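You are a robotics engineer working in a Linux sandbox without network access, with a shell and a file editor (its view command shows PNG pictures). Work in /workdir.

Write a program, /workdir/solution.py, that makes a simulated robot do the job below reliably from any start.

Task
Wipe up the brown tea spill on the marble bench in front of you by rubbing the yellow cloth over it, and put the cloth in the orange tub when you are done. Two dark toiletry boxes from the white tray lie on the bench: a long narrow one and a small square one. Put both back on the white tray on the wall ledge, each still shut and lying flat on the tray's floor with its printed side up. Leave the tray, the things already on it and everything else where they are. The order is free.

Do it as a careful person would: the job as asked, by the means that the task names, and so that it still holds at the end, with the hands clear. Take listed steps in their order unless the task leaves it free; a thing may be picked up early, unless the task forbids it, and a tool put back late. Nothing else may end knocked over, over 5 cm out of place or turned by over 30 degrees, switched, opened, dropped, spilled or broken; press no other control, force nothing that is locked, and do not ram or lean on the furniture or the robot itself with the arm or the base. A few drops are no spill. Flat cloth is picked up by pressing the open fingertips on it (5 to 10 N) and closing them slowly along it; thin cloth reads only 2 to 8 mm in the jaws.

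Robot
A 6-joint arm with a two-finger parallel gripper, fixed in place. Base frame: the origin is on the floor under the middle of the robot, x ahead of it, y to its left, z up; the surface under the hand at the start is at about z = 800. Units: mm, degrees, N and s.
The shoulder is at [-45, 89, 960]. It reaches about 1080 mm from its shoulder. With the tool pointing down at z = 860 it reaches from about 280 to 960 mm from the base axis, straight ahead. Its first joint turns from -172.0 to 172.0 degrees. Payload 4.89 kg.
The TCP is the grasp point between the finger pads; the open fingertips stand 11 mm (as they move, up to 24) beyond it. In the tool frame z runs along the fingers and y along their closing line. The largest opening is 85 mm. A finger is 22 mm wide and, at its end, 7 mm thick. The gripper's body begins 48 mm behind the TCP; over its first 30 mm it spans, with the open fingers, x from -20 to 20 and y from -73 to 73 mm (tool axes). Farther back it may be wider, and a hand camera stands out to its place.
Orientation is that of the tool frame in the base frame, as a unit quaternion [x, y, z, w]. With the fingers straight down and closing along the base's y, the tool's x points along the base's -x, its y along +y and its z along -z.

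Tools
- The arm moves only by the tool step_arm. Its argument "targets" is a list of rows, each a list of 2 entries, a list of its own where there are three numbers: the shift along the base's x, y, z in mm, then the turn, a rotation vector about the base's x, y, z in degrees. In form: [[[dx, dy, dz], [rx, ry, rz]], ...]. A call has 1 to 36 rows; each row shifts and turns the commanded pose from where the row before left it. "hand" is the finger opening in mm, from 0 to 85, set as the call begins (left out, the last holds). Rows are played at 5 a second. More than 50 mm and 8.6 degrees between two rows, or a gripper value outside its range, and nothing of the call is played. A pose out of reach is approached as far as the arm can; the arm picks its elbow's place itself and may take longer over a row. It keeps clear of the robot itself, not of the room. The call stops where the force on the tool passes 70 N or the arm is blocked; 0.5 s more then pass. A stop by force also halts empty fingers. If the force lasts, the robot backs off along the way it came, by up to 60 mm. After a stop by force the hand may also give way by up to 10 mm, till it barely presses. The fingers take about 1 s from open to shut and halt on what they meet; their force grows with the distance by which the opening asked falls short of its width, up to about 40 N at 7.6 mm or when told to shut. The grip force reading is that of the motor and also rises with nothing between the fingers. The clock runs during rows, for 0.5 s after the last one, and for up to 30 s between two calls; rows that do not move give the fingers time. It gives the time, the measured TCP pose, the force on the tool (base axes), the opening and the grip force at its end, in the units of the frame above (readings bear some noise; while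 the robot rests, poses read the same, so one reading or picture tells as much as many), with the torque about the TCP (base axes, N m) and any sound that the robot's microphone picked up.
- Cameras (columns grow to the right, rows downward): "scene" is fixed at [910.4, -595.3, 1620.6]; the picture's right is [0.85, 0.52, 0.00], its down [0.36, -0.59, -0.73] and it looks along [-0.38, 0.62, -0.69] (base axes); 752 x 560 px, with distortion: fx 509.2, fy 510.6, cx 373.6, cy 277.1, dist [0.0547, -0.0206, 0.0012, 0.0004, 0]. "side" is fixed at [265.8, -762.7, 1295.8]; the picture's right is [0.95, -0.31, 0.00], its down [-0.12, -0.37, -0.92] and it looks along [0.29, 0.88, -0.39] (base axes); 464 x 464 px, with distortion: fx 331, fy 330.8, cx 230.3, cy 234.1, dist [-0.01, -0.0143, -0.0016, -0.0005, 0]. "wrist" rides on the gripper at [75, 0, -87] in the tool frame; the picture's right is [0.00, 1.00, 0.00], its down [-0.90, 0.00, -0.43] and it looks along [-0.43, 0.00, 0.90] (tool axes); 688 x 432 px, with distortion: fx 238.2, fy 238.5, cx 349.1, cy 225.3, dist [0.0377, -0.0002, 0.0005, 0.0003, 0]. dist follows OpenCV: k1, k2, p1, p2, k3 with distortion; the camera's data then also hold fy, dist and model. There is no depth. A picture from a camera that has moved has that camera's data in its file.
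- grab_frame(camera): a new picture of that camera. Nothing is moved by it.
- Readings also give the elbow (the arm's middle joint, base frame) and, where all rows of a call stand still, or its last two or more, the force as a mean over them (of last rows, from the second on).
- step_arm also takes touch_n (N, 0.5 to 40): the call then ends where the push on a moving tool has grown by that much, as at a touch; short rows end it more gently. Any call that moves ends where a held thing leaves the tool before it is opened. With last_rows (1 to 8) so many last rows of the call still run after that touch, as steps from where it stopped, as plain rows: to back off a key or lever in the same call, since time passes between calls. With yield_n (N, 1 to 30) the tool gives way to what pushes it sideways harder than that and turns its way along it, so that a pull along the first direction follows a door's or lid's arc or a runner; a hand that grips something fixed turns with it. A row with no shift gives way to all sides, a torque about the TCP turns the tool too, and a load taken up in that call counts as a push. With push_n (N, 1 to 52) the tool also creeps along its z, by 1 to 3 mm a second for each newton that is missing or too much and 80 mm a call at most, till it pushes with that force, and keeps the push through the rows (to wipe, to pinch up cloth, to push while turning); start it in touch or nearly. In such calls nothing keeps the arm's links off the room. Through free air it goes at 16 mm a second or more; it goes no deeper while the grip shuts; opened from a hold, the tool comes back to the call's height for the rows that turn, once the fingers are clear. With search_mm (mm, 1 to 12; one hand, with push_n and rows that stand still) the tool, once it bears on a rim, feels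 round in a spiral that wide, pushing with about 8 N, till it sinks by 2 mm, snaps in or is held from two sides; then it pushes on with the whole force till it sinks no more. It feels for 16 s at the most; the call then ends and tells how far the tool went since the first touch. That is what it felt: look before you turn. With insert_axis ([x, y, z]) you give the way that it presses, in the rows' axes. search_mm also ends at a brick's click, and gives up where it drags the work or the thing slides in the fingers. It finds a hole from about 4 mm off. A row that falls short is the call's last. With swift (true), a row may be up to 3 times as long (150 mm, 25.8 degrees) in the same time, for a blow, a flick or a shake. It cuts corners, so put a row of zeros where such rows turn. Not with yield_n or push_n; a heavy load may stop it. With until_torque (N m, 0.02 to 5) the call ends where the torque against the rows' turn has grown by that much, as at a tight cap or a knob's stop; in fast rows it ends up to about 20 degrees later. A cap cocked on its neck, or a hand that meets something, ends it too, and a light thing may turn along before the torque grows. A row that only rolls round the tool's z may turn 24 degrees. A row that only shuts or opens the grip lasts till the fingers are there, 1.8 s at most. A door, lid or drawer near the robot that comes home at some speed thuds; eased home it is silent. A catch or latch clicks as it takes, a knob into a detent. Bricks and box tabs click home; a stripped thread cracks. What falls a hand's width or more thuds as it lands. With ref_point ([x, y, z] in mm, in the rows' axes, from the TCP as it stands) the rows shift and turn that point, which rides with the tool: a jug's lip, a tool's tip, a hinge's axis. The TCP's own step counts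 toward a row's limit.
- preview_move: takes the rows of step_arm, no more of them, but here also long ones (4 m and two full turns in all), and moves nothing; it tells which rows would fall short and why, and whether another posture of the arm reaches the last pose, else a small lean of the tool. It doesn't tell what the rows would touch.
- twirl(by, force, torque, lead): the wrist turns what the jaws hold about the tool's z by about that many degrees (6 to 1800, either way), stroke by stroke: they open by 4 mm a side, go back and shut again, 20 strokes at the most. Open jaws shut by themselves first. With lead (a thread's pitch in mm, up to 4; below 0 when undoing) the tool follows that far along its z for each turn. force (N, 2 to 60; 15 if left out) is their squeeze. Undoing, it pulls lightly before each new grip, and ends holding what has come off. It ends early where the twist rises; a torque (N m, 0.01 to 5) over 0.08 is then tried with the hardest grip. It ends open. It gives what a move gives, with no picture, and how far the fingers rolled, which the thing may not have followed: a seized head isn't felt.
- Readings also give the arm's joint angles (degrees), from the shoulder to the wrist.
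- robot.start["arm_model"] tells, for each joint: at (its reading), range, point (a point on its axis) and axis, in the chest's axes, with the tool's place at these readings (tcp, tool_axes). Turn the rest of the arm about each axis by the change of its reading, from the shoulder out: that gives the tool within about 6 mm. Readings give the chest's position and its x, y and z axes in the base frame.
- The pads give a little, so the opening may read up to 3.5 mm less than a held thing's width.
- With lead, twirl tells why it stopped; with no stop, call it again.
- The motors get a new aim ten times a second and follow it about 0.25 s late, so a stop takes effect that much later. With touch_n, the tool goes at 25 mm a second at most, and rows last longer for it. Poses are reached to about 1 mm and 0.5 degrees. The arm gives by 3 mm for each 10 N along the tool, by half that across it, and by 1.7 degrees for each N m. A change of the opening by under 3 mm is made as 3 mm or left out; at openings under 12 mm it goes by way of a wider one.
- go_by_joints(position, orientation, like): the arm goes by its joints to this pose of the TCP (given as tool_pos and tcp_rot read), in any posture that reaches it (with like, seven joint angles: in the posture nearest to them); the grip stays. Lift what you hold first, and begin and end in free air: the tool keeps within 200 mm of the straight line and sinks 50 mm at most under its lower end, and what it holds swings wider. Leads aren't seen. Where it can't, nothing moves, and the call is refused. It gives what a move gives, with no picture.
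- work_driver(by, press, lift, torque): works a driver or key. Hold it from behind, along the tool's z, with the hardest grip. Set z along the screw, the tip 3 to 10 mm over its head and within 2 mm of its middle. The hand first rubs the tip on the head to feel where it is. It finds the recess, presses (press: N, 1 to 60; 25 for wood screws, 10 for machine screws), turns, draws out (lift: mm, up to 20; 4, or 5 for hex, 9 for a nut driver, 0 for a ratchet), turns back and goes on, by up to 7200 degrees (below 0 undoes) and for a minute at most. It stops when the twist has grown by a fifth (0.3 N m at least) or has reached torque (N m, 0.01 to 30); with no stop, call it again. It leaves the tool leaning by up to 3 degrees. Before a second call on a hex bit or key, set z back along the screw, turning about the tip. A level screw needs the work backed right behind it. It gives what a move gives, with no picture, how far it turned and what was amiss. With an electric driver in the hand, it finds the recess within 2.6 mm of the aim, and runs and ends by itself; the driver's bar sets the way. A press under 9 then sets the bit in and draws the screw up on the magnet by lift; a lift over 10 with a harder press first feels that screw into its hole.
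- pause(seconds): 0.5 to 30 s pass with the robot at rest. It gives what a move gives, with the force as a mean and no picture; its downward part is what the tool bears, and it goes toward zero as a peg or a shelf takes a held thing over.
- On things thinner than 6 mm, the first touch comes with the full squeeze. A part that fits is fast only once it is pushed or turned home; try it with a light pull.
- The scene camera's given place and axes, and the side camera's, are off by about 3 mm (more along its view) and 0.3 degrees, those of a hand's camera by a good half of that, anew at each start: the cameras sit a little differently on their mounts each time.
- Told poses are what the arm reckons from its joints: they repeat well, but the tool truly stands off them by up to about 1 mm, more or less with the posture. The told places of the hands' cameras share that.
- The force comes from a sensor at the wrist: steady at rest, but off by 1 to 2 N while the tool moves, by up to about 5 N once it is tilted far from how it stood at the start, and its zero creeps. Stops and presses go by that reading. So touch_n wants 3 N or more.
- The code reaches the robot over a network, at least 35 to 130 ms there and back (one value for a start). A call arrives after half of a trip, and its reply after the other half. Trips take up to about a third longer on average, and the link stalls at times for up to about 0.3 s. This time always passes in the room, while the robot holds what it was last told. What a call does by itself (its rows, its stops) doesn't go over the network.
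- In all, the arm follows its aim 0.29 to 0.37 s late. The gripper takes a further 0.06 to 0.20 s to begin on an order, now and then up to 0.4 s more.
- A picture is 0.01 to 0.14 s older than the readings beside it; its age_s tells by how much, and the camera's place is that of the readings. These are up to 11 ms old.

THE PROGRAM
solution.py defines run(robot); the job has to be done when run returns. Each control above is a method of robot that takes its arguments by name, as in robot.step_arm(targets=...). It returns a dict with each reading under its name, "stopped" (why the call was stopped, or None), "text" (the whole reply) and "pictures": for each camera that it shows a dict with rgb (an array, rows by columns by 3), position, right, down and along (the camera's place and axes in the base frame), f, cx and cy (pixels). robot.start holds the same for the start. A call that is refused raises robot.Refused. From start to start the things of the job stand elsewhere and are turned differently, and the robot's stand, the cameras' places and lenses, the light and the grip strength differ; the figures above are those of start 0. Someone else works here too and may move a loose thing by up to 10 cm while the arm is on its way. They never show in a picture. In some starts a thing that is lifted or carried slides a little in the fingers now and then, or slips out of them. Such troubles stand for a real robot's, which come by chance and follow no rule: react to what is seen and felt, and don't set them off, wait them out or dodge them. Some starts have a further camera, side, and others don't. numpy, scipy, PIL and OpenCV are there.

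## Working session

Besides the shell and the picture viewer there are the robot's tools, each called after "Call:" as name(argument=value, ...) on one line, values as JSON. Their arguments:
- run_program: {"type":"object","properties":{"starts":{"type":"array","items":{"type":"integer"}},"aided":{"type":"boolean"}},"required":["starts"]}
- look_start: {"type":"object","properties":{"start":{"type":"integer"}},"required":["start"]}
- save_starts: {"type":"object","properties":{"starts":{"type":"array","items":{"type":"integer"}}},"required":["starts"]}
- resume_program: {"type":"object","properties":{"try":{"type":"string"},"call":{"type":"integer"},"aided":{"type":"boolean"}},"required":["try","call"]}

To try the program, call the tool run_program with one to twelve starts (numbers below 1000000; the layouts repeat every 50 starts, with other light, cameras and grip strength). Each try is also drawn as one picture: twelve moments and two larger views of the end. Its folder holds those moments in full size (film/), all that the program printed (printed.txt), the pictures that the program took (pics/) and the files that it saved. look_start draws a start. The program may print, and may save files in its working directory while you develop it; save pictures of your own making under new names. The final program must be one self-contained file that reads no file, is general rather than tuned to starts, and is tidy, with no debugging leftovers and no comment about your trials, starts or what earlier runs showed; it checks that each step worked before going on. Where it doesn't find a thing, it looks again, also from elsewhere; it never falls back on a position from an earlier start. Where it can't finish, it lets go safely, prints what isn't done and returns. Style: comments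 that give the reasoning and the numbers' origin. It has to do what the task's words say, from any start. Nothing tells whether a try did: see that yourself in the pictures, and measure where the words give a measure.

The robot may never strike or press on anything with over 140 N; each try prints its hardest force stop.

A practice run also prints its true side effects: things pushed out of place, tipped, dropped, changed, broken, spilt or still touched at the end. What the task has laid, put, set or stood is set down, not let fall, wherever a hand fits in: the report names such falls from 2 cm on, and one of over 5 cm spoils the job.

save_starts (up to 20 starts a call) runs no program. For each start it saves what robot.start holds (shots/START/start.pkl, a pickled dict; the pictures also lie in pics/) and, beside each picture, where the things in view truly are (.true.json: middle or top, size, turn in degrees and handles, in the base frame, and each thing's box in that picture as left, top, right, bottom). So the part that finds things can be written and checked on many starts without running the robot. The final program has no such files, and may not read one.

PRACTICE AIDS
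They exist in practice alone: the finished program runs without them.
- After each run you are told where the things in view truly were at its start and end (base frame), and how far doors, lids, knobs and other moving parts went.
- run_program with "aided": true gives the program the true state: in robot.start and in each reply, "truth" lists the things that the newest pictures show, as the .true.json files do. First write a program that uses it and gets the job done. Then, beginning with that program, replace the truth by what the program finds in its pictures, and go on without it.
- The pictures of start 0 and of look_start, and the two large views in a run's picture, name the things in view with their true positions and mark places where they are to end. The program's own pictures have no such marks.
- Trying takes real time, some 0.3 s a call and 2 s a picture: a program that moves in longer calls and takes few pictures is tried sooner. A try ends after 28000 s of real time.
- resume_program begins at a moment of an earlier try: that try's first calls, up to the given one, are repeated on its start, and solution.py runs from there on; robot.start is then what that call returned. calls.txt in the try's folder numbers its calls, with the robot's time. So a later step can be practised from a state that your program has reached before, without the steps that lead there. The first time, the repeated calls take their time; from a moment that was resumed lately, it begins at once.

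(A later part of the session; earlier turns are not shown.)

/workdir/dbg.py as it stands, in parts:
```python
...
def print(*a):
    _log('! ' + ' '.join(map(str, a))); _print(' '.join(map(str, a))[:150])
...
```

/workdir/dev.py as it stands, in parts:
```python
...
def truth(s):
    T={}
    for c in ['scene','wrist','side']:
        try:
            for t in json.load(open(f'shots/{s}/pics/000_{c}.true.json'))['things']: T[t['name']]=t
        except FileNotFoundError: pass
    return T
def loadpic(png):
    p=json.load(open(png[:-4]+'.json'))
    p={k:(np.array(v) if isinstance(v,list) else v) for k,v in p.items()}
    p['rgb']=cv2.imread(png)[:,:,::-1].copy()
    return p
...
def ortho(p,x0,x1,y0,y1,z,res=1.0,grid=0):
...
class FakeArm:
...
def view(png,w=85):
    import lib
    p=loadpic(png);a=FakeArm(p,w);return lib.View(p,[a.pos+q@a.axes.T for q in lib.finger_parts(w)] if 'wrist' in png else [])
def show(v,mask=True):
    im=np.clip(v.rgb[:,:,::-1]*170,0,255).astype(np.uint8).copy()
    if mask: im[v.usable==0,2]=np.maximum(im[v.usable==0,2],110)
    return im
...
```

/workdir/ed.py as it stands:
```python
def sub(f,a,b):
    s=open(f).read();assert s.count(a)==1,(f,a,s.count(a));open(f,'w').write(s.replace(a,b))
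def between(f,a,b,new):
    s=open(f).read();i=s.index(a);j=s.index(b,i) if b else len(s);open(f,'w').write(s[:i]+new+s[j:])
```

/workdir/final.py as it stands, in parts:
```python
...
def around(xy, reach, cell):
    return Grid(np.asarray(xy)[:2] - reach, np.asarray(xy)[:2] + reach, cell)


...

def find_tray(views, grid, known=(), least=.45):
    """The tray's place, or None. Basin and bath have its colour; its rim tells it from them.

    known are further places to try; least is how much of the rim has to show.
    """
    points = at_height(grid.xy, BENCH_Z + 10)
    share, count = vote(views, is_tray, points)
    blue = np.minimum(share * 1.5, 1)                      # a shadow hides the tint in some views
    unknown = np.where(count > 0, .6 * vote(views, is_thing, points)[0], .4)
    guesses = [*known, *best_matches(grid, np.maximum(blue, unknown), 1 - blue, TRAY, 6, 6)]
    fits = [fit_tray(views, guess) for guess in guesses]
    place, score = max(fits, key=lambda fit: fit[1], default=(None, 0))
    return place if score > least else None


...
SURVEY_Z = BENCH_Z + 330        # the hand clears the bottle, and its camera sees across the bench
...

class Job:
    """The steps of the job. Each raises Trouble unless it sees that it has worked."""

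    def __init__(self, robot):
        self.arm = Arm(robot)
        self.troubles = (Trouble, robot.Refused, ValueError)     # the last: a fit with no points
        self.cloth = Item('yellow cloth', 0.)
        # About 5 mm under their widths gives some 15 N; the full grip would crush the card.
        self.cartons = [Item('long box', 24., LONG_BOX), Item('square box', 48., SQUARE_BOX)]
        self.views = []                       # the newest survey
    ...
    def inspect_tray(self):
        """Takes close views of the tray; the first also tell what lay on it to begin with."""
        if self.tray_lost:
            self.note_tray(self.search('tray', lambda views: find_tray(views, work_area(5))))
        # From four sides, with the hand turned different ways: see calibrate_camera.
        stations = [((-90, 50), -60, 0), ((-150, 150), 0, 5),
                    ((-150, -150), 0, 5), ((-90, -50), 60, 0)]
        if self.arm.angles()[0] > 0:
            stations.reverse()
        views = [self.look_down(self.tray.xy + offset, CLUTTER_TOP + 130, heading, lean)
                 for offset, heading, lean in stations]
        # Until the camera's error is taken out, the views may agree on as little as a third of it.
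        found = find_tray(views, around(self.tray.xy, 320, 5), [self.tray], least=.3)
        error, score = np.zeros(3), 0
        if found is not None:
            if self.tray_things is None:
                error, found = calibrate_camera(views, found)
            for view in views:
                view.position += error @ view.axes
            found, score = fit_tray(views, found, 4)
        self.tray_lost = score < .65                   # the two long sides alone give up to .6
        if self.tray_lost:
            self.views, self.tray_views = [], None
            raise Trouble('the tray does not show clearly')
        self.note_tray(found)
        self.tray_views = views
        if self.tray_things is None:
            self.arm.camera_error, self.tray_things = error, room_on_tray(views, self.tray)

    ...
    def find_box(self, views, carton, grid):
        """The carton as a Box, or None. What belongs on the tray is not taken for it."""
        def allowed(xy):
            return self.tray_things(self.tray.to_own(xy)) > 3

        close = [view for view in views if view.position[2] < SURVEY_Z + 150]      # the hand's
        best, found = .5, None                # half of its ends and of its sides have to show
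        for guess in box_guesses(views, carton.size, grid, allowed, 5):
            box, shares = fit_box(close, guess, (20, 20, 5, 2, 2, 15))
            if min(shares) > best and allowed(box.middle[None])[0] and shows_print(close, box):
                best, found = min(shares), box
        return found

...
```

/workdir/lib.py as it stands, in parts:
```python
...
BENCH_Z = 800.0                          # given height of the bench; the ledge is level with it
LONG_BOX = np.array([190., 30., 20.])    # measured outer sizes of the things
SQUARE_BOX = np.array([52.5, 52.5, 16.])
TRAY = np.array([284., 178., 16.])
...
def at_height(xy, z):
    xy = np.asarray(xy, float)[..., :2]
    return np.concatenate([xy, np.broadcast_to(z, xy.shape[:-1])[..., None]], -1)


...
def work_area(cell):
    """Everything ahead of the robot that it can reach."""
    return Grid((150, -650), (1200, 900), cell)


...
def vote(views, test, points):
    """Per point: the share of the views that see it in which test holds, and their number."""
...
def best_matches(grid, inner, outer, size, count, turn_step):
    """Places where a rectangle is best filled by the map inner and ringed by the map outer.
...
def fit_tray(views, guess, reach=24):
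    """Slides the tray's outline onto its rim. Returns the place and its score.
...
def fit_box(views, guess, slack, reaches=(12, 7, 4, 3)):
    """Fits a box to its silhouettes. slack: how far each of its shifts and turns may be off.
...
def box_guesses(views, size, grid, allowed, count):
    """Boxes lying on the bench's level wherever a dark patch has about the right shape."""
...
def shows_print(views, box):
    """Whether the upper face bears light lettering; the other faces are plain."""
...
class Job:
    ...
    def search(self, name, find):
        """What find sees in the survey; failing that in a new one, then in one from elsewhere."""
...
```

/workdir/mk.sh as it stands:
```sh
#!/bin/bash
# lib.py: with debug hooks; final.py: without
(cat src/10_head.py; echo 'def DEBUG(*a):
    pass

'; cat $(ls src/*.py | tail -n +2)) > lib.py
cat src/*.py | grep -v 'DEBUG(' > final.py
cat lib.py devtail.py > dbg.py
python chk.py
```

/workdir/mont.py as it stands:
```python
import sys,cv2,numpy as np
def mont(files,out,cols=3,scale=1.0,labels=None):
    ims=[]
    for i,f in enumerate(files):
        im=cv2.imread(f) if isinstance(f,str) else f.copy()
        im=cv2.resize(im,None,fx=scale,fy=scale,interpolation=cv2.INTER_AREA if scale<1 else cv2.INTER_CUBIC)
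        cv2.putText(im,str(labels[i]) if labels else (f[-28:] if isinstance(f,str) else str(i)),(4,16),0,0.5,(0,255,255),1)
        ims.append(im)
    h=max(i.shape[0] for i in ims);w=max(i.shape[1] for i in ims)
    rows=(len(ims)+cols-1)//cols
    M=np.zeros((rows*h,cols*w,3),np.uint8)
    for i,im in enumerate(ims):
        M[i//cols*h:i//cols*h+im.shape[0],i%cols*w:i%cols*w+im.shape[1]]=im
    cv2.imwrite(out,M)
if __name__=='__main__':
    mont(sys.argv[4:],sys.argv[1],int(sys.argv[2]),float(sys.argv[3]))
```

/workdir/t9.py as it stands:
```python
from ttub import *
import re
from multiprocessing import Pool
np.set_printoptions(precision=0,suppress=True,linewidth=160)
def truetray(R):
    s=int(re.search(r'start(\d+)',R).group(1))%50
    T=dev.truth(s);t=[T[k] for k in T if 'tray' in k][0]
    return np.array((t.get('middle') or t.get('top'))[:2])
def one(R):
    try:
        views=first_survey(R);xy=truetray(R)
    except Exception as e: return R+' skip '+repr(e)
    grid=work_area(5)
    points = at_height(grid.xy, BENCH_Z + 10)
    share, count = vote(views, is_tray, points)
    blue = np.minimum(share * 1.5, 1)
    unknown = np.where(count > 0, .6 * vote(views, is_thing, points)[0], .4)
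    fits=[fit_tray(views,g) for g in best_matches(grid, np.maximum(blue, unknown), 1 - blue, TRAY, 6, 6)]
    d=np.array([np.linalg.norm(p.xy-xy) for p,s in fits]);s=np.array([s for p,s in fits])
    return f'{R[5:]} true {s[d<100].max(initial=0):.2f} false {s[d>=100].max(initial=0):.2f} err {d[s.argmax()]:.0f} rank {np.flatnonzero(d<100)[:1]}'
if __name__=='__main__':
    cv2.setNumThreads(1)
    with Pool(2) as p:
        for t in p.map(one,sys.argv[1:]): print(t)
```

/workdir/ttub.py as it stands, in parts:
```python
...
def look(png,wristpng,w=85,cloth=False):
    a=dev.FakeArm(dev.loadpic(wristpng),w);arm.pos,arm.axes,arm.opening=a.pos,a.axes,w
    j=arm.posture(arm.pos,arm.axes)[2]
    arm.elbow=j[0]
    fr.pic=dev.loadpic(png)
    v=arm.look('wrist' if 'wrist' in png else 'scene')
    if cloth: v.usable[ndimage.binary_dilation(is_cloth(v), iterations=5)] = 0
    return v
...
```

```bash
cd /workdir && sed -i "s/(t.get('middle') or t.get('top'))/t['centre']/" t9.py && time python t9.py runs/006* runs/007* runs/010* runs/011* runs/018* runs/019* runs/02* > t9.txt; sort -k3 -n t9.txt | head -25; echo; sort -k5 -n -r t9.txt | head -12; echo; sort -k7 -n -r t9.txt | head -6; wc -l t9.txt
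```

```text
025_start47 true 0.42 false 0.27 err 18 rank [0]
011_start52 true 0.49 false 0.16 err 12 rank [0]
018_start104 true 0.50 false 0.09 err 16 rank [0]
006_start8 true 0.59 false 0.15 err 10 rank [0]
019_start114 true 0.59 false 0.11 err 17 rank [0]
022_start177 true 0.60 false 0.25 err 4 rank [0]
020_start35 true 0.63 false 0.12 err 12 rank [0]
021_start35 true 0.63 false 0.12 err 12 rank [0]
019_start121 true 0.64 false 0.16 err 3 rank [0]
006_start10 true 0.65 false 0.24 err 2 rank [0]
020_start32 true 0.65 false 0.11 err 9 rank [0]
022_start153 true 0.65 false 0.19 err 11 rank [0]
006_start6 true 0.66 false 0.15 err 9 rank [0]
010_start20 true 0.66 false 0.21 err 8 rank [0]
020_start31 true 0.66 false 0.19 err 1 rank [0]
019_start124 true 0.68 false 0.10 err 14 rank [0]
006_start3 true 0.69 false 0.21 err 9 rank [0]
020_start38 true 0.69 false 0.07 err 15 rank [0]
010_start25 true 0.71 false 0.06 err 8 rank [0]
020_start39 true 0.71 false 0.27 err 13 rank [0]
025_start40 true 0.71 false 0.19 err 10 rank [0]
022_start167 true 0.72 false 0.24 err 11 rank [0]
020_start36 true 0.73 false 0.19 err 1 rank [0]
021_start85 true 0.74 false 0.16 err 18 rank [0]
011_start59 true 0.75 false 0.12 err 14 rank [0]

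022_start161 true 0.95 false 0.30 err 3 rank [0]
007_start11 true 0.87 false 0.30 err 5 rank [0]
024_start235 true 0.93 false 0.29 err 0 rank [0]
023_start130 true 0.97 false 0.29 err 10 rank [0]
021_start135 true 0.90 false 0.28 err 4 rank [0]
025_start47 true 0.42 false 0.27 err 18 rank [0]
025_start46 true 0.87 false 0.27 err 2 rank [0]
022_start155 true 0.95 false 0.27 err 8 rank [0]
022_start152 true 0.95 false 0.27 err 2 rank [0]
021_start80 true 0.95 false 0.27 err 8 rank [0]
020_start39 true 0.71 false 0.27 err 13 rank [0]
010_start22 true 0.82 false 0.27 err 11 rank [0]

023_start115 true 0.75 false 0.23 err 19 rank [0]
025_start47 true 0.42 false 0.27 err 18 rank [0]
021_start85 true 0.74 false 0.16 err 18 rank [0]
019_start114 true 0.59 false 0.11 err 17 rank [0]
018_start104 true 0.50 false 0.09 err 16 rank [0]
020_start38 true 0.69 false 0.07 err 15 rank [0]
77 t9.txt
real	0m39.971s
user	1m13.021s
sys	0m3.457s
```

```bash
cd /workdir && ls runs/025_start47/pics/*.png | sed 's/.*pics.//' | tr '\n' ' '; cat > t10.py <<'E'
from ttub import *
np.set_printoptions(precision=0,suppress=True,linewidth=160)
R='runs/025_start47'
fs=[f for f in sorted(glob.glob(R+'/pics/*.png')) if '/000_' not in f]
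sc=[i for i,f in enumerate(fs) if 'scene' in f]
for a,b in zip(sc,sc[1:]):
    if b-a in (4,9):
        prev=[f for f in fs[:a] if 'wrist' in f] or [R+'/pics/000_wrist.png']
        views=[look(fs[a],prev[-1])]+[look(f,f) for f in fs[a+1:b]]+[look(fs[b],fs[b-1])]
        grid=work_area(5)
        points = at_height(grid.xy, BENCH_Z + 10)
        share, count = vote(views, is_tray, points)
        blue = np.minimum(share * 1.5, 1)
        unknown = np.where(count > 0, .6 * vote(views, is_thing, points)[0], .4)
        gs=list(best_matches(grid, np.maximum(blue, unknown), 1 - blue, TRAY, 6, 6))
        print(fs[a][-13:],b-a-1)
        for name,grp in (('all',views),('hand',views[1:-1]),('fixed',[views[0],views[-1]])):
            print('  ',name,[(str(p.xy),round(float(s),2)) for p,s in (fit_tray(grp,g) for g in gs)])
E
python t10.py
```

```text
000_scene.png 000_side.png 000_wrist.png 001_scene.png 003_wrist.png 006_wrist.png 008_wrist.png 009_scene.png 011_wrist.png 015_wrist.png 046_wrist.png 049_wrist.png 055_wrist.png 056_scene.png 065_wrist.png 066_scene.png 068_wrist.png 070_wrist.png 073_wrist.png 074_scene.png 075_scene.png 077_wrist.png 079_wrist.png 082_wrist.png 084_wrist.png 086_wrist.png 089_wrist.png 091_wrist.png 093_wrist.png 094_scene.png 096_scene.png 098_wrist.png 100_wrist.png 103_wrist.png 104_scene.png 105_scene.png 107_wrist.png 109_wrist.png 112_wrist.png 114_wrist.png 116_wrist.png 118_wrist.png 121_wrist.png 123_wrist.png 124_scene.png 126_wrist.png 129_wrist.png 131_wrist.png 133_wrist.png 136_wrist.png 138_wrist.png 140_wrist.png 142_wrist.png 146_wrist.png 153_wrist.png 155_wrist.png 162_wrist.png 164_wrist.png 166_wrist.png 169_wrist.png 170_scene.png 172_wrist.png 174_wrist.png 176_wrist.png 177_scene.png 178_scene.png 180_wrist.png 182_wrist.png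 184_wrist.png 186_wrist.png 188_wrist.png 191_wrist.png 193_wrist.png 195_wrist.png 196_scene.png 198_wrist.png 200_wrist.png 202_wrist.png 204_wrist.png 208_wrist.png 215_wrist.png 217_wrist.png 223_wrist.png 226_wrist.png 228_wrist.png 230_wrist.png 001_scene.png 3
   all [('[971. -47.]', 0.42), ('[914. -46.]', 0.39), ('[776. 683.]', 0.09), ('[756. 667.]', 0.05), ('[820. 586.]', 0.08), ('[838. 693.]', 0.27)]
   hand [('[942. -83.]', 0.0), ('[916. -34.]', 0.46), ('[777. 689.]', 0.13), ('[730. 696.]', 0.05), ('[833. 580.]', 0.02), ('[876. 703.]', 0.14)]
   fixed [('[971. -47.]', 0.42), ('[914. -46.]', 0.39), ('[776. 683.]', 0.12), ('[736. 661.]', 0.07), ('[818. 582.]', 0.11), ('[838. 693.]', 0.3)]
066_scene.png 3
   all [('[971. -47.]', 0.42), ('[914. -46.]', 0.3), ('[817. 706.]', 0.11), ('[759. 650.]', 0.02), ('[794. 644.]', 0.02), ('[819. 583.]', 0.07)]
   hand [('[942. -83.]', 0.0), ('[916. -49.]', 0.41), ('[778. 686.]', 0.12), ('[746. 697.]', 0.09), ('[760. 623.]', 0.08), ('[823. 536.]', 0.03)]
   fixed [('[971. -47.]', 0.42), ('[913. -46.]', 0.3), ('[820. 706.]', 0.15), ('[760. 650.]', 0.05), ('[793. 646.]', 0.05), ('[818. 582.]', 0.1)]
075_scene.png 8
   all [('[954. -44.]', 0.41), ('[914. -42.]', 0.28), ('[822. 711.]', 0.29), ('[898. 630.]', 0.15), ('[929. 600.]', 0.05), ('[635. 563.]', -0.03)]
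   hand [('[953. -42.]', 0.87), ('[936. -42.]', 0.57), ('[810. 696.]', 0.22), ('[900. 632.]', 0.18), ('[922. 594.]', 0.07), ('[660. 583.]', 0.01)]
   fixed [('[972. -47.]', 0.42), ('[914. -46.]', 0.3), ('[817. 715.]', 0.41), ('[929. 604.]', 0.13), ('[916. 578.]', 0.06), ('[662. 583.]', 0.03)]
096_scene.png 3
   all [('[971. -47.]', 0.41), ('[915. -46.]', 0.38), ('[788. 683.]', 0.08), ('[755. 678.]', 0.06), ('[777. 628.]', 0.02), ('[818. 582.]', 0.07)]
   hand [('[942. -83.]', 0.0), ('[916. -39.]', 0.47), ('[768. 682.]', 0.14), ('[751. 694.]', 0.07), ('[776. 624.]', 0.01), ('[834. 582.]', 0.01)]
   fixed [('[971. -47.]', 0.41), ('[914. -46.]', 0.38), ('[788. 683.]', 0.11), ('[751. 646.]', 0.03), ('[788. 634.]', 0.04), ('[818. 582.]', 0.1)]
105_scene.png 8
   all [('[954. -43.]', 0.48), ('[914. -42.]', 0.33), ('[822. 711.]', 0.28), ('[872. 658.]', 0.16), ('[922. 592.]', 0.05), ('[975. 625.]', 0.13)]
   hand [('[953. -42.]', 0.85), ('[936. -42.]', 0.58), ('[808. 698.]', 0.21), ('[900. 630.]', 0.18), ('[922. 593.]', 0.07), ('[975. 622.]', 0.18)]
   fixed [('[971. -47.]', 0.41), ('[914. -46.]', 0.38), ('[816. 715.]', 0.42), ('[929. 604.]', 0.13), ('[916. 578.]', 0.06), ('[977. 624.]', 0.15)]
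170_scene.png 3
   all [('[970. -47.]', 0.44), ('[776. 684.]', 0.09), ('[726. 672.]', 0.03), ('[916. -46.]', 0.39), ('[816. 562.]', 0.04), ('[834. 634.]', 0.1)]
   hand [('[942. -83.]', 0.0), ('[778. 690.]', 0.14), ('[742. 688.]', 0.07), ('[916. -63.]', 0.46), ('[774. 588.]', 0.03), ('[847. 637.]', 0.06)]
   fixed [('[970. -47.]', 0.44), ('[776. 684.]', 0.12), ('[727. 672.]', 0.05), ('[914. -46.]', 0.39), ('[816. 562.]', 0.06), ('[832. 624.]', 0.12)]
178_scene.png 8
   all [('[954. -43.]', 0.49), ('[914. -42.]', 0.33), ('[939. 612.]', 0.06), ('[812. 722.]', 0.24), ('[1006.  -46.]', 0.22), ('[872. 658.]', 0.15)]
   hand [('[953. -42.]', 0.89), ('[935. -42.]', 0.58), ('[958. 620.]', 0.09), ('[824. 708.]', 0.2), ('[1005.  -43.]', 0.52), ('[890. 640.]', 0.16)]
   fixed [('[970. -47.]', 0.46), ('[914. -46.]', 0.39), ('[936. 608.]', 0.07), ('[810. 722.]', 0.4), ('[1027.  -48.]', 0.25), ('[870. 658.]', 0.19)]
```

```bash
cd /workdir && cat > t11.py <<'E'
from ttub import *
np.set_printoptions(precision=2,suppress=True,linewidth=160)
R=sys.argv[1]
print([ (k,v['centre'],v['yaw']) for k,v in dev.truth(int(R.split('start')[1])%50).items() if k in('dental kit box','soap box')])
fs=[f for f in sorted(glob.glob(R+'/pics/*.png')) if '/000_' not in f]
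sc=[i for i,f in enumerate(fs) if 'scene' in f]
for a,b in zip(sc,sc[1:]):
    if b-a in (4,9):
        prev=[f for f in fs[:a] if 'wrist' in f] or [R+'/pics/000_wrist.png']
        views=[look(fs[a],prev[-1])]+[look(f,f) for f in fs[a+1:b]]+[look(fs[b],fs[b-1])]
        close=views[1:-1]
        print(fs[a][-13:],b-a-1)
        for g in box_guesses(views,LONG_BOX,work_area(3),lambda xy:np.ones(xy.shape[:-1],bool),8):
            box,sh=fit_box(close,g,(20,20,5,2,2,15))
            print('   ',g.middle,round(g.yaw),box.middle,np.array(sh),shows_print(close,box))
E
python t11.py runs/025_start47
```

```text
[('soap box', [520.0, -60.0, 808.0], -90.0), ('dental kit box', [380.0, -100.0, 810.0], -90.0)]
001_scene.png 3
    [ 381. -107.  810.] 90 [ 379.25 -102.36  808.64] [0.99 0.91] True
    [381. -71. 810.] 90 [378.83 -75.97 800.05] [0.18 0.86] True
    [198. 679. 810.] 90 [190.03 684.94 810.46] [0.07 1.  ] True
    [ 381. -143.  810.] 90 [ 378.67 -156.09  802.06] [0.48 0.72] True
    [198. 643. 810.] 90 [191.78 654.07 814.13] [0.22 1.  ] True
    [981.  52. 810.] 175 [981.  52. 810.] [0. 0.] False
    [918.  52. 810.] 0 [918.  52. 810.] [0. 0.] False
    [819. -26. 810.] 85 [819. -26. 810.] [0. 0.] False
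066_scene.png 3
    [ 381. -107.  810.] 90 [ 379.31 -102.24  808.76] [0.98 0.92] True
    [381. -71. 810.] 90 [378.75 -75.94 800.15] [0.21 0.84] True
    [198. 679. 810.] 90 [189.83 684.93 810.46] [0.07 1.  ] True
    [198. 643. 810.] 90 [191.62 653.32 814.36] [0.28 1.  ] True
    [ 381. -143.  810.] 90 [ 378.68 -158.12  799.83] [0.46 0.71] True
    [ 198. -125.  810.] 95 [ 188.14 -124.04  805.98] [0.14 0.85] True
    [198. 607. 810.] 90 [189.91 620.34 810.59] [0.15 1.  ] True
    [981.  52. 810.] 175 [981.  52. 810.] [0. 0.] False
075_scene.png 8
    [ 381. -104.  810.] 90 [ 378.89 -102.45  808.67] [1.   0.86] True
    [381. -68. 810.] 90 [382.14 -86.39 791.37] [0.3  0.83] True
    [ 381. -140.  810.] 90 [ 379.08 -148.18  809.36] [0.36 0.67] True
    [381. -32. 810.] 90 [378.11 -44.32 806.64] [0.08 0.71] True
    [1005. -344.  810.] 0 [1020.11 -351.46  802.18] [0.37 0.07] True
    [ 381. -176.  810.] 90 [ 380.27 -184.05  801.69] [0.35 0.47] True
    [ 942. -341.  810.] 0 [ 942.05 -338.79  809.84] [0.   0.07] True
    [1041.  -98.  810.] 160 [1040.99  -98.19  806.82] [1.   0.29] True
096_scene.png 3
    [ 381. -104.  810.] 90 [ 379.18 -102.1   808.78] [1.   0.93] True
    [381. -68. 810.] 90 [378.66 -74.13 799.15] [0.18 0.87] True
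    [198. 679. 810.] 90 [190.1  685.47 810.48] [0.07 1.  ] True
    [ 381. -140.  810.] 90 [ 378.64 -141.81  802.83] [0.36 0.79] True
    [198. 643. 810.] 90 [191.62 653.53 813.71] [0.22 1.  ] True
    [819. -26. 810.] 85 [819. -26. 810.] [0. 0.] False
    [198. 607. 810.] 90 [189.51 615.27 809.05] [0.21 1.  ] True
    [ 198. -128.  810.] 90 [ 190.67 -123.19  812.04] [0.16 0.83] True
105_scene.png 8
    [381. -86. 810.] 90 [380.33 -96.59 797.58] [0.29 0.84] True
    [ 381. -122.  810.] 90 [ 380.98 -124.54  799.59] [0.3  0.81] True
    [381. -50. 810.] 90 [378.51 -57.59 805.53] [0.09 0.76] True
    [ 381. -158.  810.] 90 [ 379.32 -151.82  811.23] [0.31 0.7 ] True
    [1005. -344.  810.] 0 [1019.53 -347.32  806.16] [0.32 0.09] True
    [381. -14. 810.] 90 [379.24 -31.65 801.63] [0.07 0.6 ] True
    [ 942. -341.  810.] 0 [ 930.18 -341.21  809.59] [0.04 0.07] True
    [1038.  -98.  810.] 160 [1042.25  -95.17  798.31] [1.   0.33] True
170_scene.png 3
    [381. -86. 810.] 90 [378.4  -88.78 794.83] [0.18 0.9 ] True
    [198. 676. 810.] 90 [189.73 684.05 810.54] [0.06 1.  ] True
    [ 381. -122.  810.] 90 [ 379.21 -104.92  824.16] [0.72 0.9 ] True
    [198. 640. 810.] 90 [190.64 653.53 812.38] [0.21 1.  ] True
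    [381. -50. 810.] 90 [377.76 -58.71 785.85] [0.21 0.7 ] True
    [198. 604. 810.] 90 [189.33 613.79 809.33] [0.19 1.  ] True
    [198. 712. 810.] 90 [198. 712. 810.] [0. 0.] False
    [ 381. -158.  810.] 90 [ 379.36 -149.88  810.34] [0.44 0.69] True
178_scene.png 8
    [381. -86. 810.] 90 [378.81 -81.69 804.83] [0.11 0.83] True
    [ 381. -122.  810.] 90 [ 380.38 -122.1   801.28] [0.34 0.81] True
    [381. -50. 810.] 90 [379.44 -51.25 802.07] [0.08 0.72] True
    [ 381. -158.  810.] 90 [ 379.48 -151.49  810.77] [0.28 0.69] True
    [933. -80. 810.] 0 [940.16 -79.25 803.45] [0.64 0.44] True
    [1005. -344.  810.] 0 [1018.85 -348.34  806.48] [0.36 0.06] True
    [381. -14. 810.] 90 [379.02 -29.3  803.15] [0.05 0.6 ] True
    [ 942. -344.  810.] 0 [ 953.13 -367.17  784.6 ] [0.1  0.34] True
```

```bash
cd /workdir && cat > t12.py <<'E'
import dev,cv2,numpy as np,mont
R='runs/025_start47/pics/'
fs=['096_scene','098_wrist','100_wrist','104_scene','105_scene','112_wrist','114_wrist','116_wrist','118_wrist','121_wrist','123_wrist','124_scene','170_scene','172_wrist','174_wrist','177_scene']
mont.mont([dev.ortho(dev.loadpic(R+f+'.png'),300,470,-260,60,814,1,50) for f in fs],'v/a.png',8,1,fs)
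E
python t12.py
```

```text
(no output)
```

View /workdir/v/a.png

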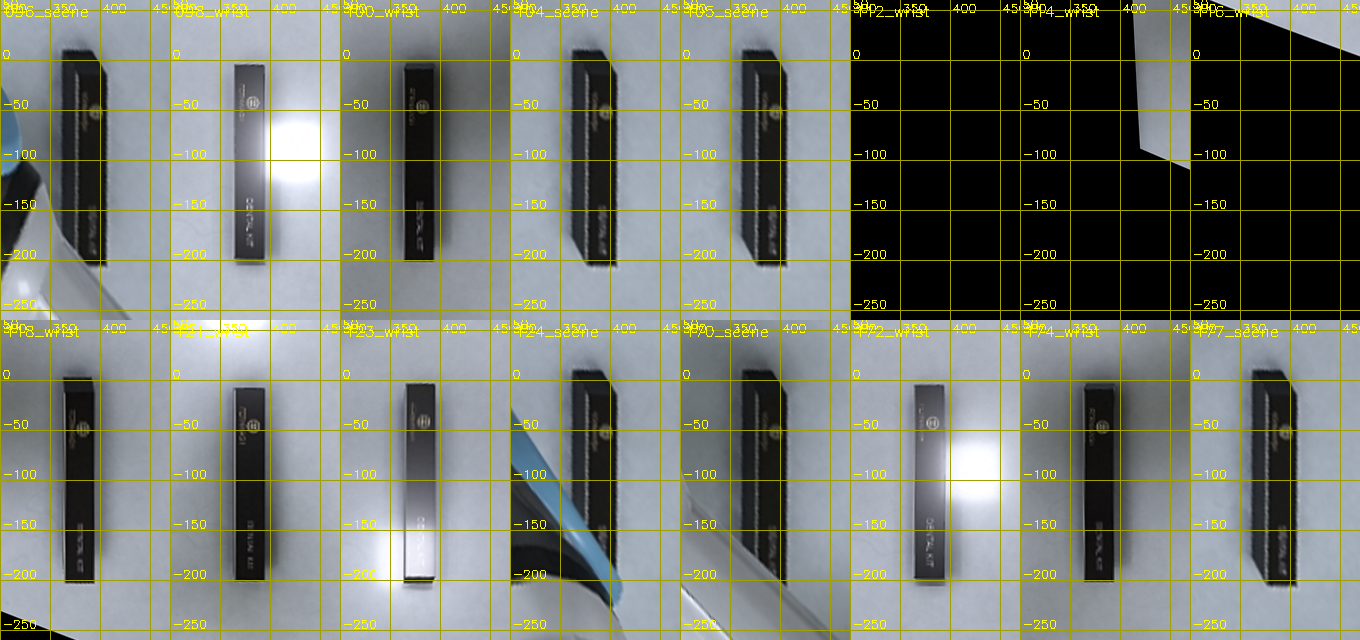

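```bash
cd /workdir && cat > t13.py <<'E'
from ttub import *
import re
from multiprocessing import Pool
np.set_printoptions(precision=0,suppress=True,linewidth=160)
def surveys(R):
    fs=[f for f in sorted(glob.glob(R+'/pics/*.png')) if '/000_' not in f]
    sc=[i for i,f in enumerate(fs) if 'scene' in f]
    for a,b in zip(sc,sc[1:]):
        if b-a in (4,9) and all(abs(dev.FakeArm(dev.loadpic(f)).pos[2]-1130)<10 for f in fs[a+1:b]):
            prev=[f for f in fs[:a] if 'wrist' in f] or [R+'/pics/000_wrist.png']
            yield fs[a][-13:-10],[look(fs[a],prev[-1])]+[look(f,f) for f in fs[a+1:b]]+[look(fs[b],fs[b-1])]
def one(R):
    T=dev.truth(int(re.search(r'start(\d+)',R).group(1))%50);out=[]
    for n,views in surveys(R):
        if n!='001' and 'start47' not in R: continue
        hand=views[1:-1];t=f'{R[5:]}:{n}'
        xy=np.array(T['amenity tray']['centre'][:2])
        grid=work_area(5);points = at_height(grid.xy, BENCH_Z + 10)
        share, count = vote(hand, is_tray, points)
        blue = np.minimum(share * 1.5, 1)
        unknown = np.where(count > 0, .6 * vote(hand, is_thing, points)[0], .4)
        fits=[fit_tray(hand,g) for g in best_matches(grid, np.maximum(blue, unknown), 1 - blue, TRAY, 6, 6)]
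        d=np.array([np.linalg.norm(p.xy-xy) for p,s in fits]);s=np.array([s for p,s in fits])
        t+=f' tray {s[d<120].max(initial=0):.2f} {s[d>=120].max(initial=0):.2f}'
        for name,size in (('dental kit box',LONG_BOX),('soap box',SQUARE_BOX)):
            if name not in T: t+=' | - - - - - - - -';continue
            c=np.array(T[name]['centre'][:2]);t+=' |'
            allowed=lambda p:np.linalg.norm(p[...,:2]-xy,axis=-1)>150
            for grp in (views,hand):
                gs=box_guesses(grp,size,work_area(3),allowed,5)
                for reaches in ((12,7,4,3),(20,12,7,4,3)):
                    good=bad=0
                    for g in gs:
                        box,sh=fit_box(hand,g,(20,20,5,2,2,15),reaches)
                        if not shows_print(hand,box): continue
                        if np.linalg.norm(box.middle[:2]-c)<90: good=max(good,min(sh))
                        else: bad=max(bad,min(sh))
                    t+=f' {good:.2f} {bad:.2f}'
        out.append(t)
    return out
if __name__=='__main__':
    cv2.setNumThreads(1)
    with Pool(2) as p:
        for o in p.imap(one,sys.argv[1:]):
            for t in o: print(t,flush=True)
E
time timeout 560 python t13.py runs/006* runs/007* runs/010* runs/011* runs/018* runs/019* runs/02* > t13.txt; python - <<'E'
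import numpy as np
L=[l.replace('|','').replace('tray','').split() for l in open('/workdir/t13.txt')]
N=[l[0] for l in L];A=np.array([[np.nan if v=='-' else float(v) for v in l[1:]] for l in L]);print(A.shape)
print('tray hand-only false max',np.sort(A[:,1])[-8:])
for b,bn in enumerate(('long','square')):
  for g,gn in enumerate(('pooled','hand')):
    for r,rn in enumerate(('12','20')):
      c=2+b*8+g*4+r*2
      print(bn,gn,rn,'miss',[N[i] for i in np.flatnonzero(A[:,c]<=.5)],'wrong',[(N[i],A[i,c],A[i,c+1]) for i in np.flatnonzero((A[:,c+1]>.5)&(A[:,c+1]>=A[:,c]))],'false>.5',(A[:,c+1]>.5).sum(),'low',np.sort(A[:,c])[:6])
E
```

```text
(83, 18)
tray hand-only false max [0.15 0.15 0.16 0.2  0.2  0.21 0.26 0.26]
long pooled 12 miss ['020_start35:001', '021_start35:001', '025_start47:105', '025_start47:178'] wrong [] false>.5 4 low [0.28 0.3  0.31 0.34 0.68 0.72]
long pooled 20 miss [] wrong [] false>.5 7 low [0.71 0.72 0.72 0.72 0.73 0.73]
long hand 12 miss [] wrong [] false>.5 12 low [0.67 0.68 0.72 0.72 0.73 0.73]
long hand 20 miss [] wrong [] false>.5 20 low [0.64 0.71 0.72 0.72 0.72 0.72]
square pooled 12 miss ['025_start47:170', '025_start47:178'] wrong [] false>.5 1 low [0.   0.   0.86 0.88 0.88 0.88]
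square pooled 20 miss ['025_start47:170', '025_start47:178'] wrong [] false>.5 3 low [0.   0.   0.86 0.87 0.88 0.88]
square hand 12 miss ['025_start47:170', '025_start47:178'] wrong [] false>.5 18 low [0.   0.   0.84 0.86 0.88 0.88]
square hand 20 miss ['025_start47:170', '025_start47:178'] wrong [] false>.5 17 low [0.   0.   0.84 0.86 0.88 0.89]
real	7m16.842s
user	13m5.693s
sys	0m4.131s
```

```bash
cd /workdir && cp solution.py keep_025.py && python - <<'E'
from ed import sub
sub('src/25_find.py','''def find_tray(views, grid, known=(), least=.45):
    """The tray's place, or None. Basin and bath have its colour; its rim tells it from them.

    known are further places to try; least is how much of the rim has to show.
    """''','''def find_tray(views, grid, known=(), least=.35):
    """The tray's place, or None. Basin and bath have its colour; its rim tells it from them.

    known are further places to try. least is how much of the rim has to show: by default more
    than one long side, which any straight edge may match.
    """''')
sub('src/50_job.py','''class Job:
''','''def from_hand(views):
    """The views of the hand camera; the fixed one hangs far higher."""
    return [view for view in views if view.position[2] < SURVEY_Z + 150]


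def tray_in_survey(views):
    """The fixed camera may see the rim 2 cm beside where the hand does, which halves its score."""
    return find_tray(views, work_area(5)) or find_tray(from_hand(views), work_area(5))


class Job:
''')
sub('src/50_job.py',"self.search('tray', lambda views: find_tray(views, work_area(5)))","self.search('tray', tray_in_survey)")
sub('src/50_job.py','''        close = [view for view in views if view.position[2] < SURVEY_Z + 150]      # the hand's
''','''        close = from_hand(views)
''')
sub('src/50_job.py','''            box, shares = fit_box(close, guess, (20, 20, 5, 2, 2, 15))
''','''            # The fixed camera's slant and error may put a guess 2 cm off.
            box, shares = fit_box(close, guess, (20, 20, 5, 2, 2, 15), (20, 12, 7, 4, 3))
''')
E
./mk.sh && cp final.py solution.py && diff keep_025.py solution.py; for r in runs/02[2-5]*; do echo -n "$(basename $r):$(ls $r/pics/*scene.png | wc -l)/$(wc -l < $r/calls.txt) "; done
cat > t14.py <<'E'
from ttub import *
import t13
for n,views in t13.surveys('runs/025_start47'): print(n,tray_in_survey(views),find_tray(from_hand(views),work_area(5)))
E
echo; python t14.py
```

```text
lines 1448 long []
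390c390
< def find_tray(views, grid, known=(), least=.45):
---
> def find_tray(views, grid, known=(), least=.35):
393c393,394
<     known are further places to try; least is how much of the rim has to show.
---
>     known are further places to try. least is how much of the rim has to show: by default more
>     than one long side, which any straight edge may match.
954a956,965
> def from_hand(views):
>     """The views of the hand camera; the fixed one hangs far higher."""
>     return [view for view in views if view.position[2] < SURVEY_Z + 150]
> 
> 
> def tray_in_survey(views):
>     """The fixed camera may see the rim 2 cm beside where the hand does, which halves its score."""
>     return find_tray(views, work_area(5)) or find_tray(from_hand(views), work_area(5))
> 
> 
1253c1264
<             self.note_tray(self.search('tray', lambda views: find_tray(views, work_area(5))))
---
>             self.note_tray(self.search('tray', tray_in_survey))
1287c1298
<         close = [view for view in views if view.position[2] < SURVEY_Z + 150]      # the hand's
---
>         close = from_hand(views)
1290c1301,1302
<             box, shares = fit_box(close, guess, (20, 20, 5, 2, 2, 15))
---
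>             # The fixed camera's slant and error may put a guess 2 cm off.
>             box, shares = fit_box(close, guess, (20, 20, 5, 2, 2, 15), (20, 12, 7, 4, 3))
022_start152:4/120 022_start153:4/120 022_start155:4/120 022_start156:4/120 022_start158:4/120 022_start160:4/120 022_start161:4/120 022_start165:4/121 022_start167:4/120 022_start168:4/120 022_start172:6/137 022_start177:4/120 023_start115:4/120 023_start130:4/120 023_start185:4/120 024_start172:4/120 024_start180:4/121 024_start235:4/120 025_start40:4/120 025_start41:4/120 025_start42:4/120 025_start43:4/120 025_start44:4/120 025_start45:4/120 025_start46:4/120 025_start47:16/199 025_start48:4/120 025_start49:4/120 
001 Place(xy=array([971., -47.]), yaw=np.float64(-0.6000000000000002)) None
066 Place(xy=array([971., -47.]), yaw=np.float64(-0.6)) None
075 Place(xy=array([954., -44.]), yaw=np.float64(-0.9000000000000001)) Place(xy=array([953., -42.]), yaw=np.float64(-0.6))
096 Place(xy=array([971., -47.]), yaw=np.float64(-0.6000000000000002)) None
105 Place(xy=array([954., -43.]), yaw=np.float64(-0.9)) Place(xy=array([953., -42.]), yaw=np.float64(-0.6))
170 Place(xy=array([970., -47.]), yaw=np.float64(-0.9000000000000001)) None
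178 Place(xy=array([954., -43.]), yaw=np.float64(-0.6000000000000002)) Place(xy=array([953., -42.]), yaw=np.float64(-0.9000000000000001))
```

```bash
cd /workdir && python mont.py v/a.png 3 0.8 runs/025_start4?/film/11_*.png; python -c "
import cv2;print(cv2.imread('v/a.png').shape, cv2.imread('runs/025_start40/film.png').shape)"
```

```text
(1280, 1536, 3) (1000, 1280, 3)
```

View /workdir/v/a.png

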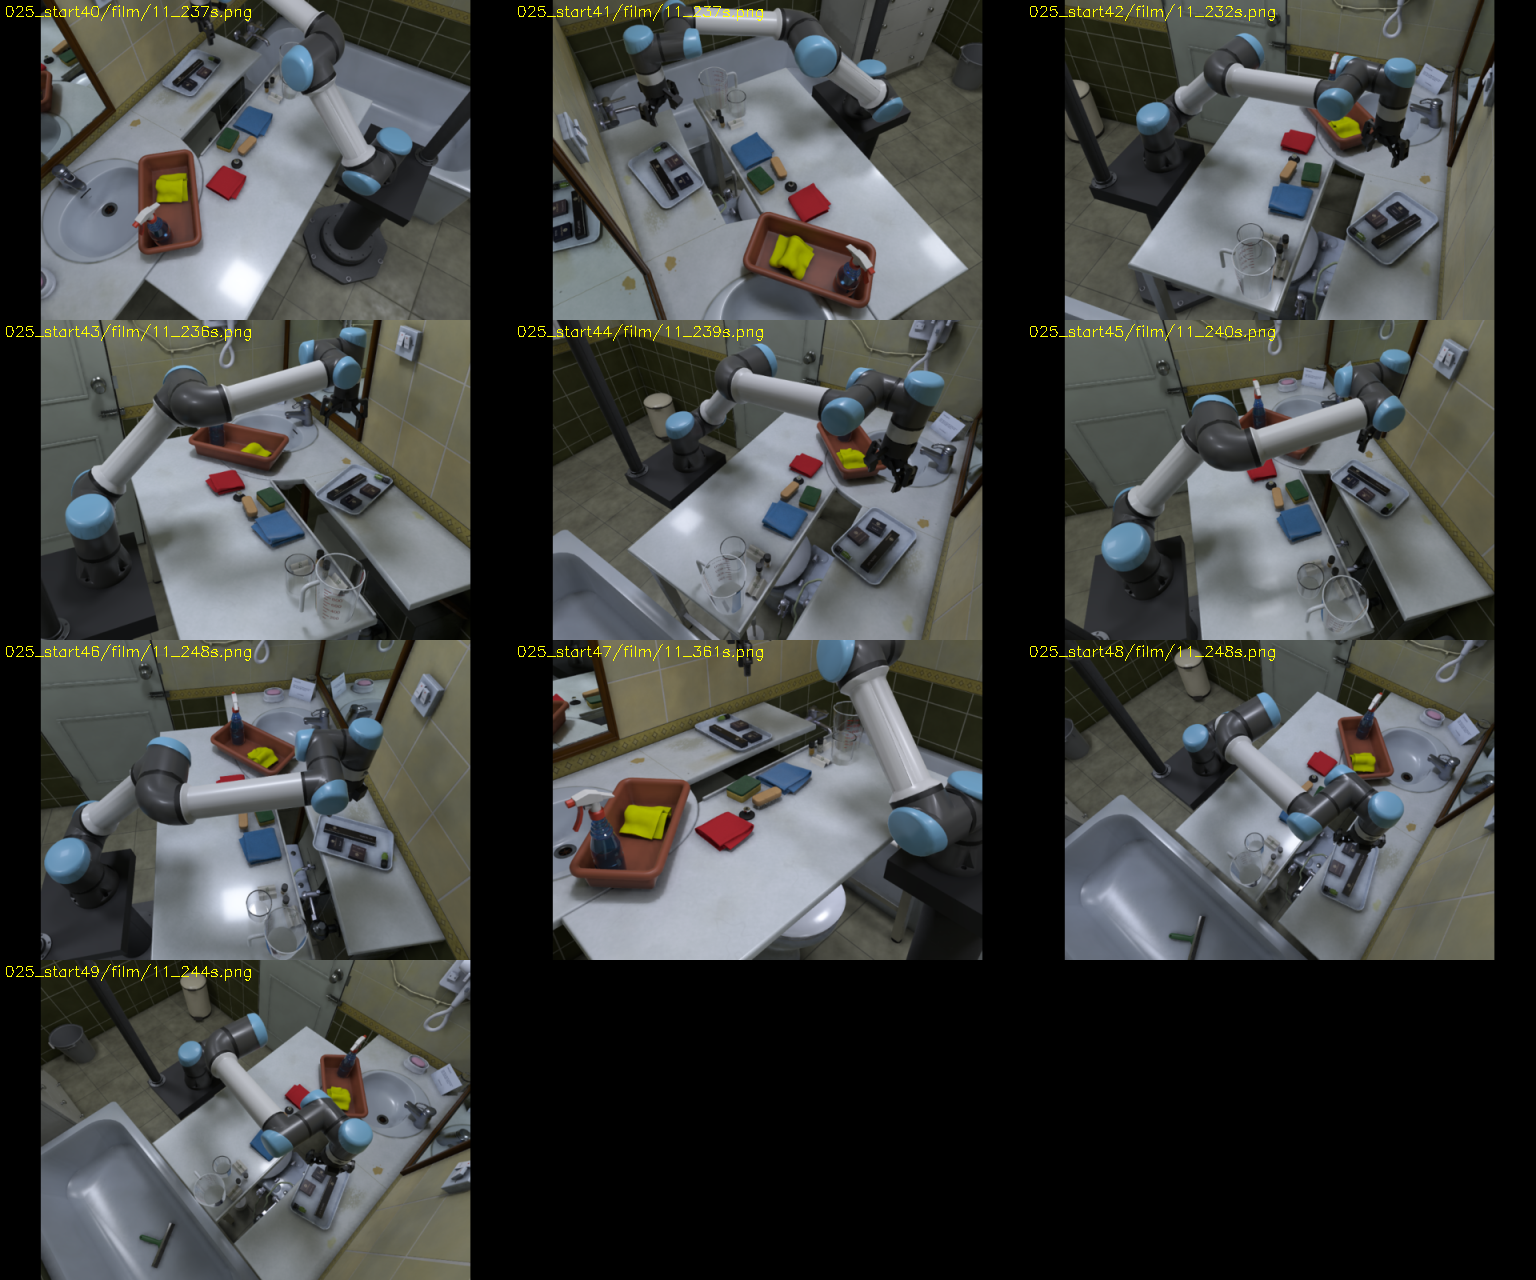

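```bash
cd /workdir && md5sum solution.py final.py && cat > t15.py <<'E'
from ttub import *
import re
from multiprocessing import Pool
np.set_printoptions(precision=1,suppress=True,linewidth=160)
def one(R):
    T=dev.truth(int(re.search(r'start(\d+)',R).group(1))%50)
    fs=sorted(glob.glob(R+'/pics/*wrist.png'))[1:];z=np.array([dev.FakeArm(dev.loadpic(f)).pos[2] for f in fs])
    sets=[fs[i:i+4] for i in range(len(fs)-3) if np.abs(z[i:i+4]-1110).max()<6]
    t=R[5:];xy=np.array(T['amenity tray']['centre'][:2])
    order=[('dental kit box',LONG_BOX),('soap box',SQUARE_BOX)][::-1 if R.endswith('t47') else 1]
    for s,(name,size) in zip(sets,order):
        if name not in T: continue
        views=[dev.view(f) for f in s];c=np.array(T[name]['centre'])
        gs=box_guesses(views,size,around(c,300,3),lambda p:np.linalg.norm(p[...,:2]-xy,axis=-1)>150,5)
        res=[]
        for reaches in ((12,7,4,3),(20,12,7,4,3)):
            fits=[fit_box(views,g,(20,20,5,2,2,15),reaches) for g in gs]
            res.append(max([f for f in fits if shows_print(views,f[0])],key=lambda f:min(f[1])))
        t+=f' | {min(res[0][1]):.2f} {min(res[1][1]):.2f} d={np.linalg.norm(res[0][0].middle-res[1][0].middle):.1f} e={np.linalg.norm(res[1][0].middle-c):.1f}'
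    return t
if __name__=='__main__':
    cv2.setNumThreads(1)
    with Pool(2) as p:
        for t in p.imap(one,sys.argv[1:]): print(t,flush=True)
E
timeout 560 python t15.py runs/022* runs/023* runs/025*
```

```text
2f9005c0aeabcfd4410fac189c0fade6  solution.py
2f9005c0aeabcfd4410fac189c0fade6  final.py
022_start152 | 0.74 0.74 d=0.1 e=2.2 | 0.92 0.92 d=0.0 e=2.5
022_start153 | 0.69 0.69 d=0.1 e=1.5 | 0.89 0.89 d=0.0 e=1.7
022_start155 | 0.73 0.75 d=0.1 e=6.2 | 0.84 0.83 d=0.0 e=4.9
022_start156 | 0.73 0.73 d=0.0 e=4.8 | 0.83 0.83 d=0.0 e=4.1
022_start158 | 0.75 0.75 d=0.0 e=7.0 | 0.86 0.86 d=0.1 e=5.9
022_start160 | 0.77 0.77 d=0.0 e=3.3 | 0.86 0.86 d=0.0 e=2.8
022_start161 | 0.74 0.75 d=0.2 e=5.0 | 0.90 0.90 d=0.1 e=4.5
022_start165 | 0.75 0.75 d=0.1 e=4.5 | 0.91 0.91 d=0.0 e=4.2
022_start167 | 0.69 0.74 d=0.2 e=1.6 | 0.86 0.86 d=0.0 e=1.2
022_start168 | 0.68 0.70 d=0.2 e=2.5 | 0.86 0.86 d=0.0 e=2.9
022_start172 | 0.74 0.73 d=0.1 e=6.5 | 0.84 0.84 d=0.1 e=6.0
022_start177 | 0.69 0.68 d=0.2 e=3.5 | 0.92 0.91 d=0.0 e=3.3
023_start115 | 0.78 0.77 d=0.1 e=3.2 | 0.84 0.84 d=0.0 e=2.5
023_start130 | 0.79 0.78 d=0.1 e=3.7 | 0.85 0.86 d=0.0 e=3.4
023_start185 | 0.70 0.76 d=0.3 e=1.5 | 0.88 0.88 d=0.0 e=1.6
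025_start40 | 0.73 0.74 d=0.1 e=1.8 | 0.92 0.92 d=0.0 e=1.5
025_start41 | 0.69 0.70 d=0.1 e=2.5 | 0.87 0.87 d=0.0 e=2.1
025_start42 | 0.71 0.70 d=0.1 e=2.9 | 0.82 0.82 d=0.0 e=2.2
025_start43 | 0.68 0.74 d=0.3 e=6.4 | 0.86 0.86 d=0.0 e=6.3
025_start44 | 0.78 0.78 d=0.1 e=0.7 | 0.89 0.89 d=0.0 e=1.0
025_start45 | 0.70 0.73 d=0.2 e=4.8 | 0.88 0.89 d=0.1 e=5.1
025_start46 | 0.79 0.79 d=0.1 e=2.4 | 0.83 0.83 d=0.0 e=1.6
025_start47 | 0.90 0.90 d=0.0 e=3.0 | 0.78 0.77 d=0.0 e=3.0
025_start48 | 0.70 0.70 d=0.1 e=1.6 | 0.90 0.90 d=0.1 e=1.7
025_start49 | 0.76 0.78 d=0.1 e=1.8 | 0.86 0.86 d=0.0 e=1.1
```

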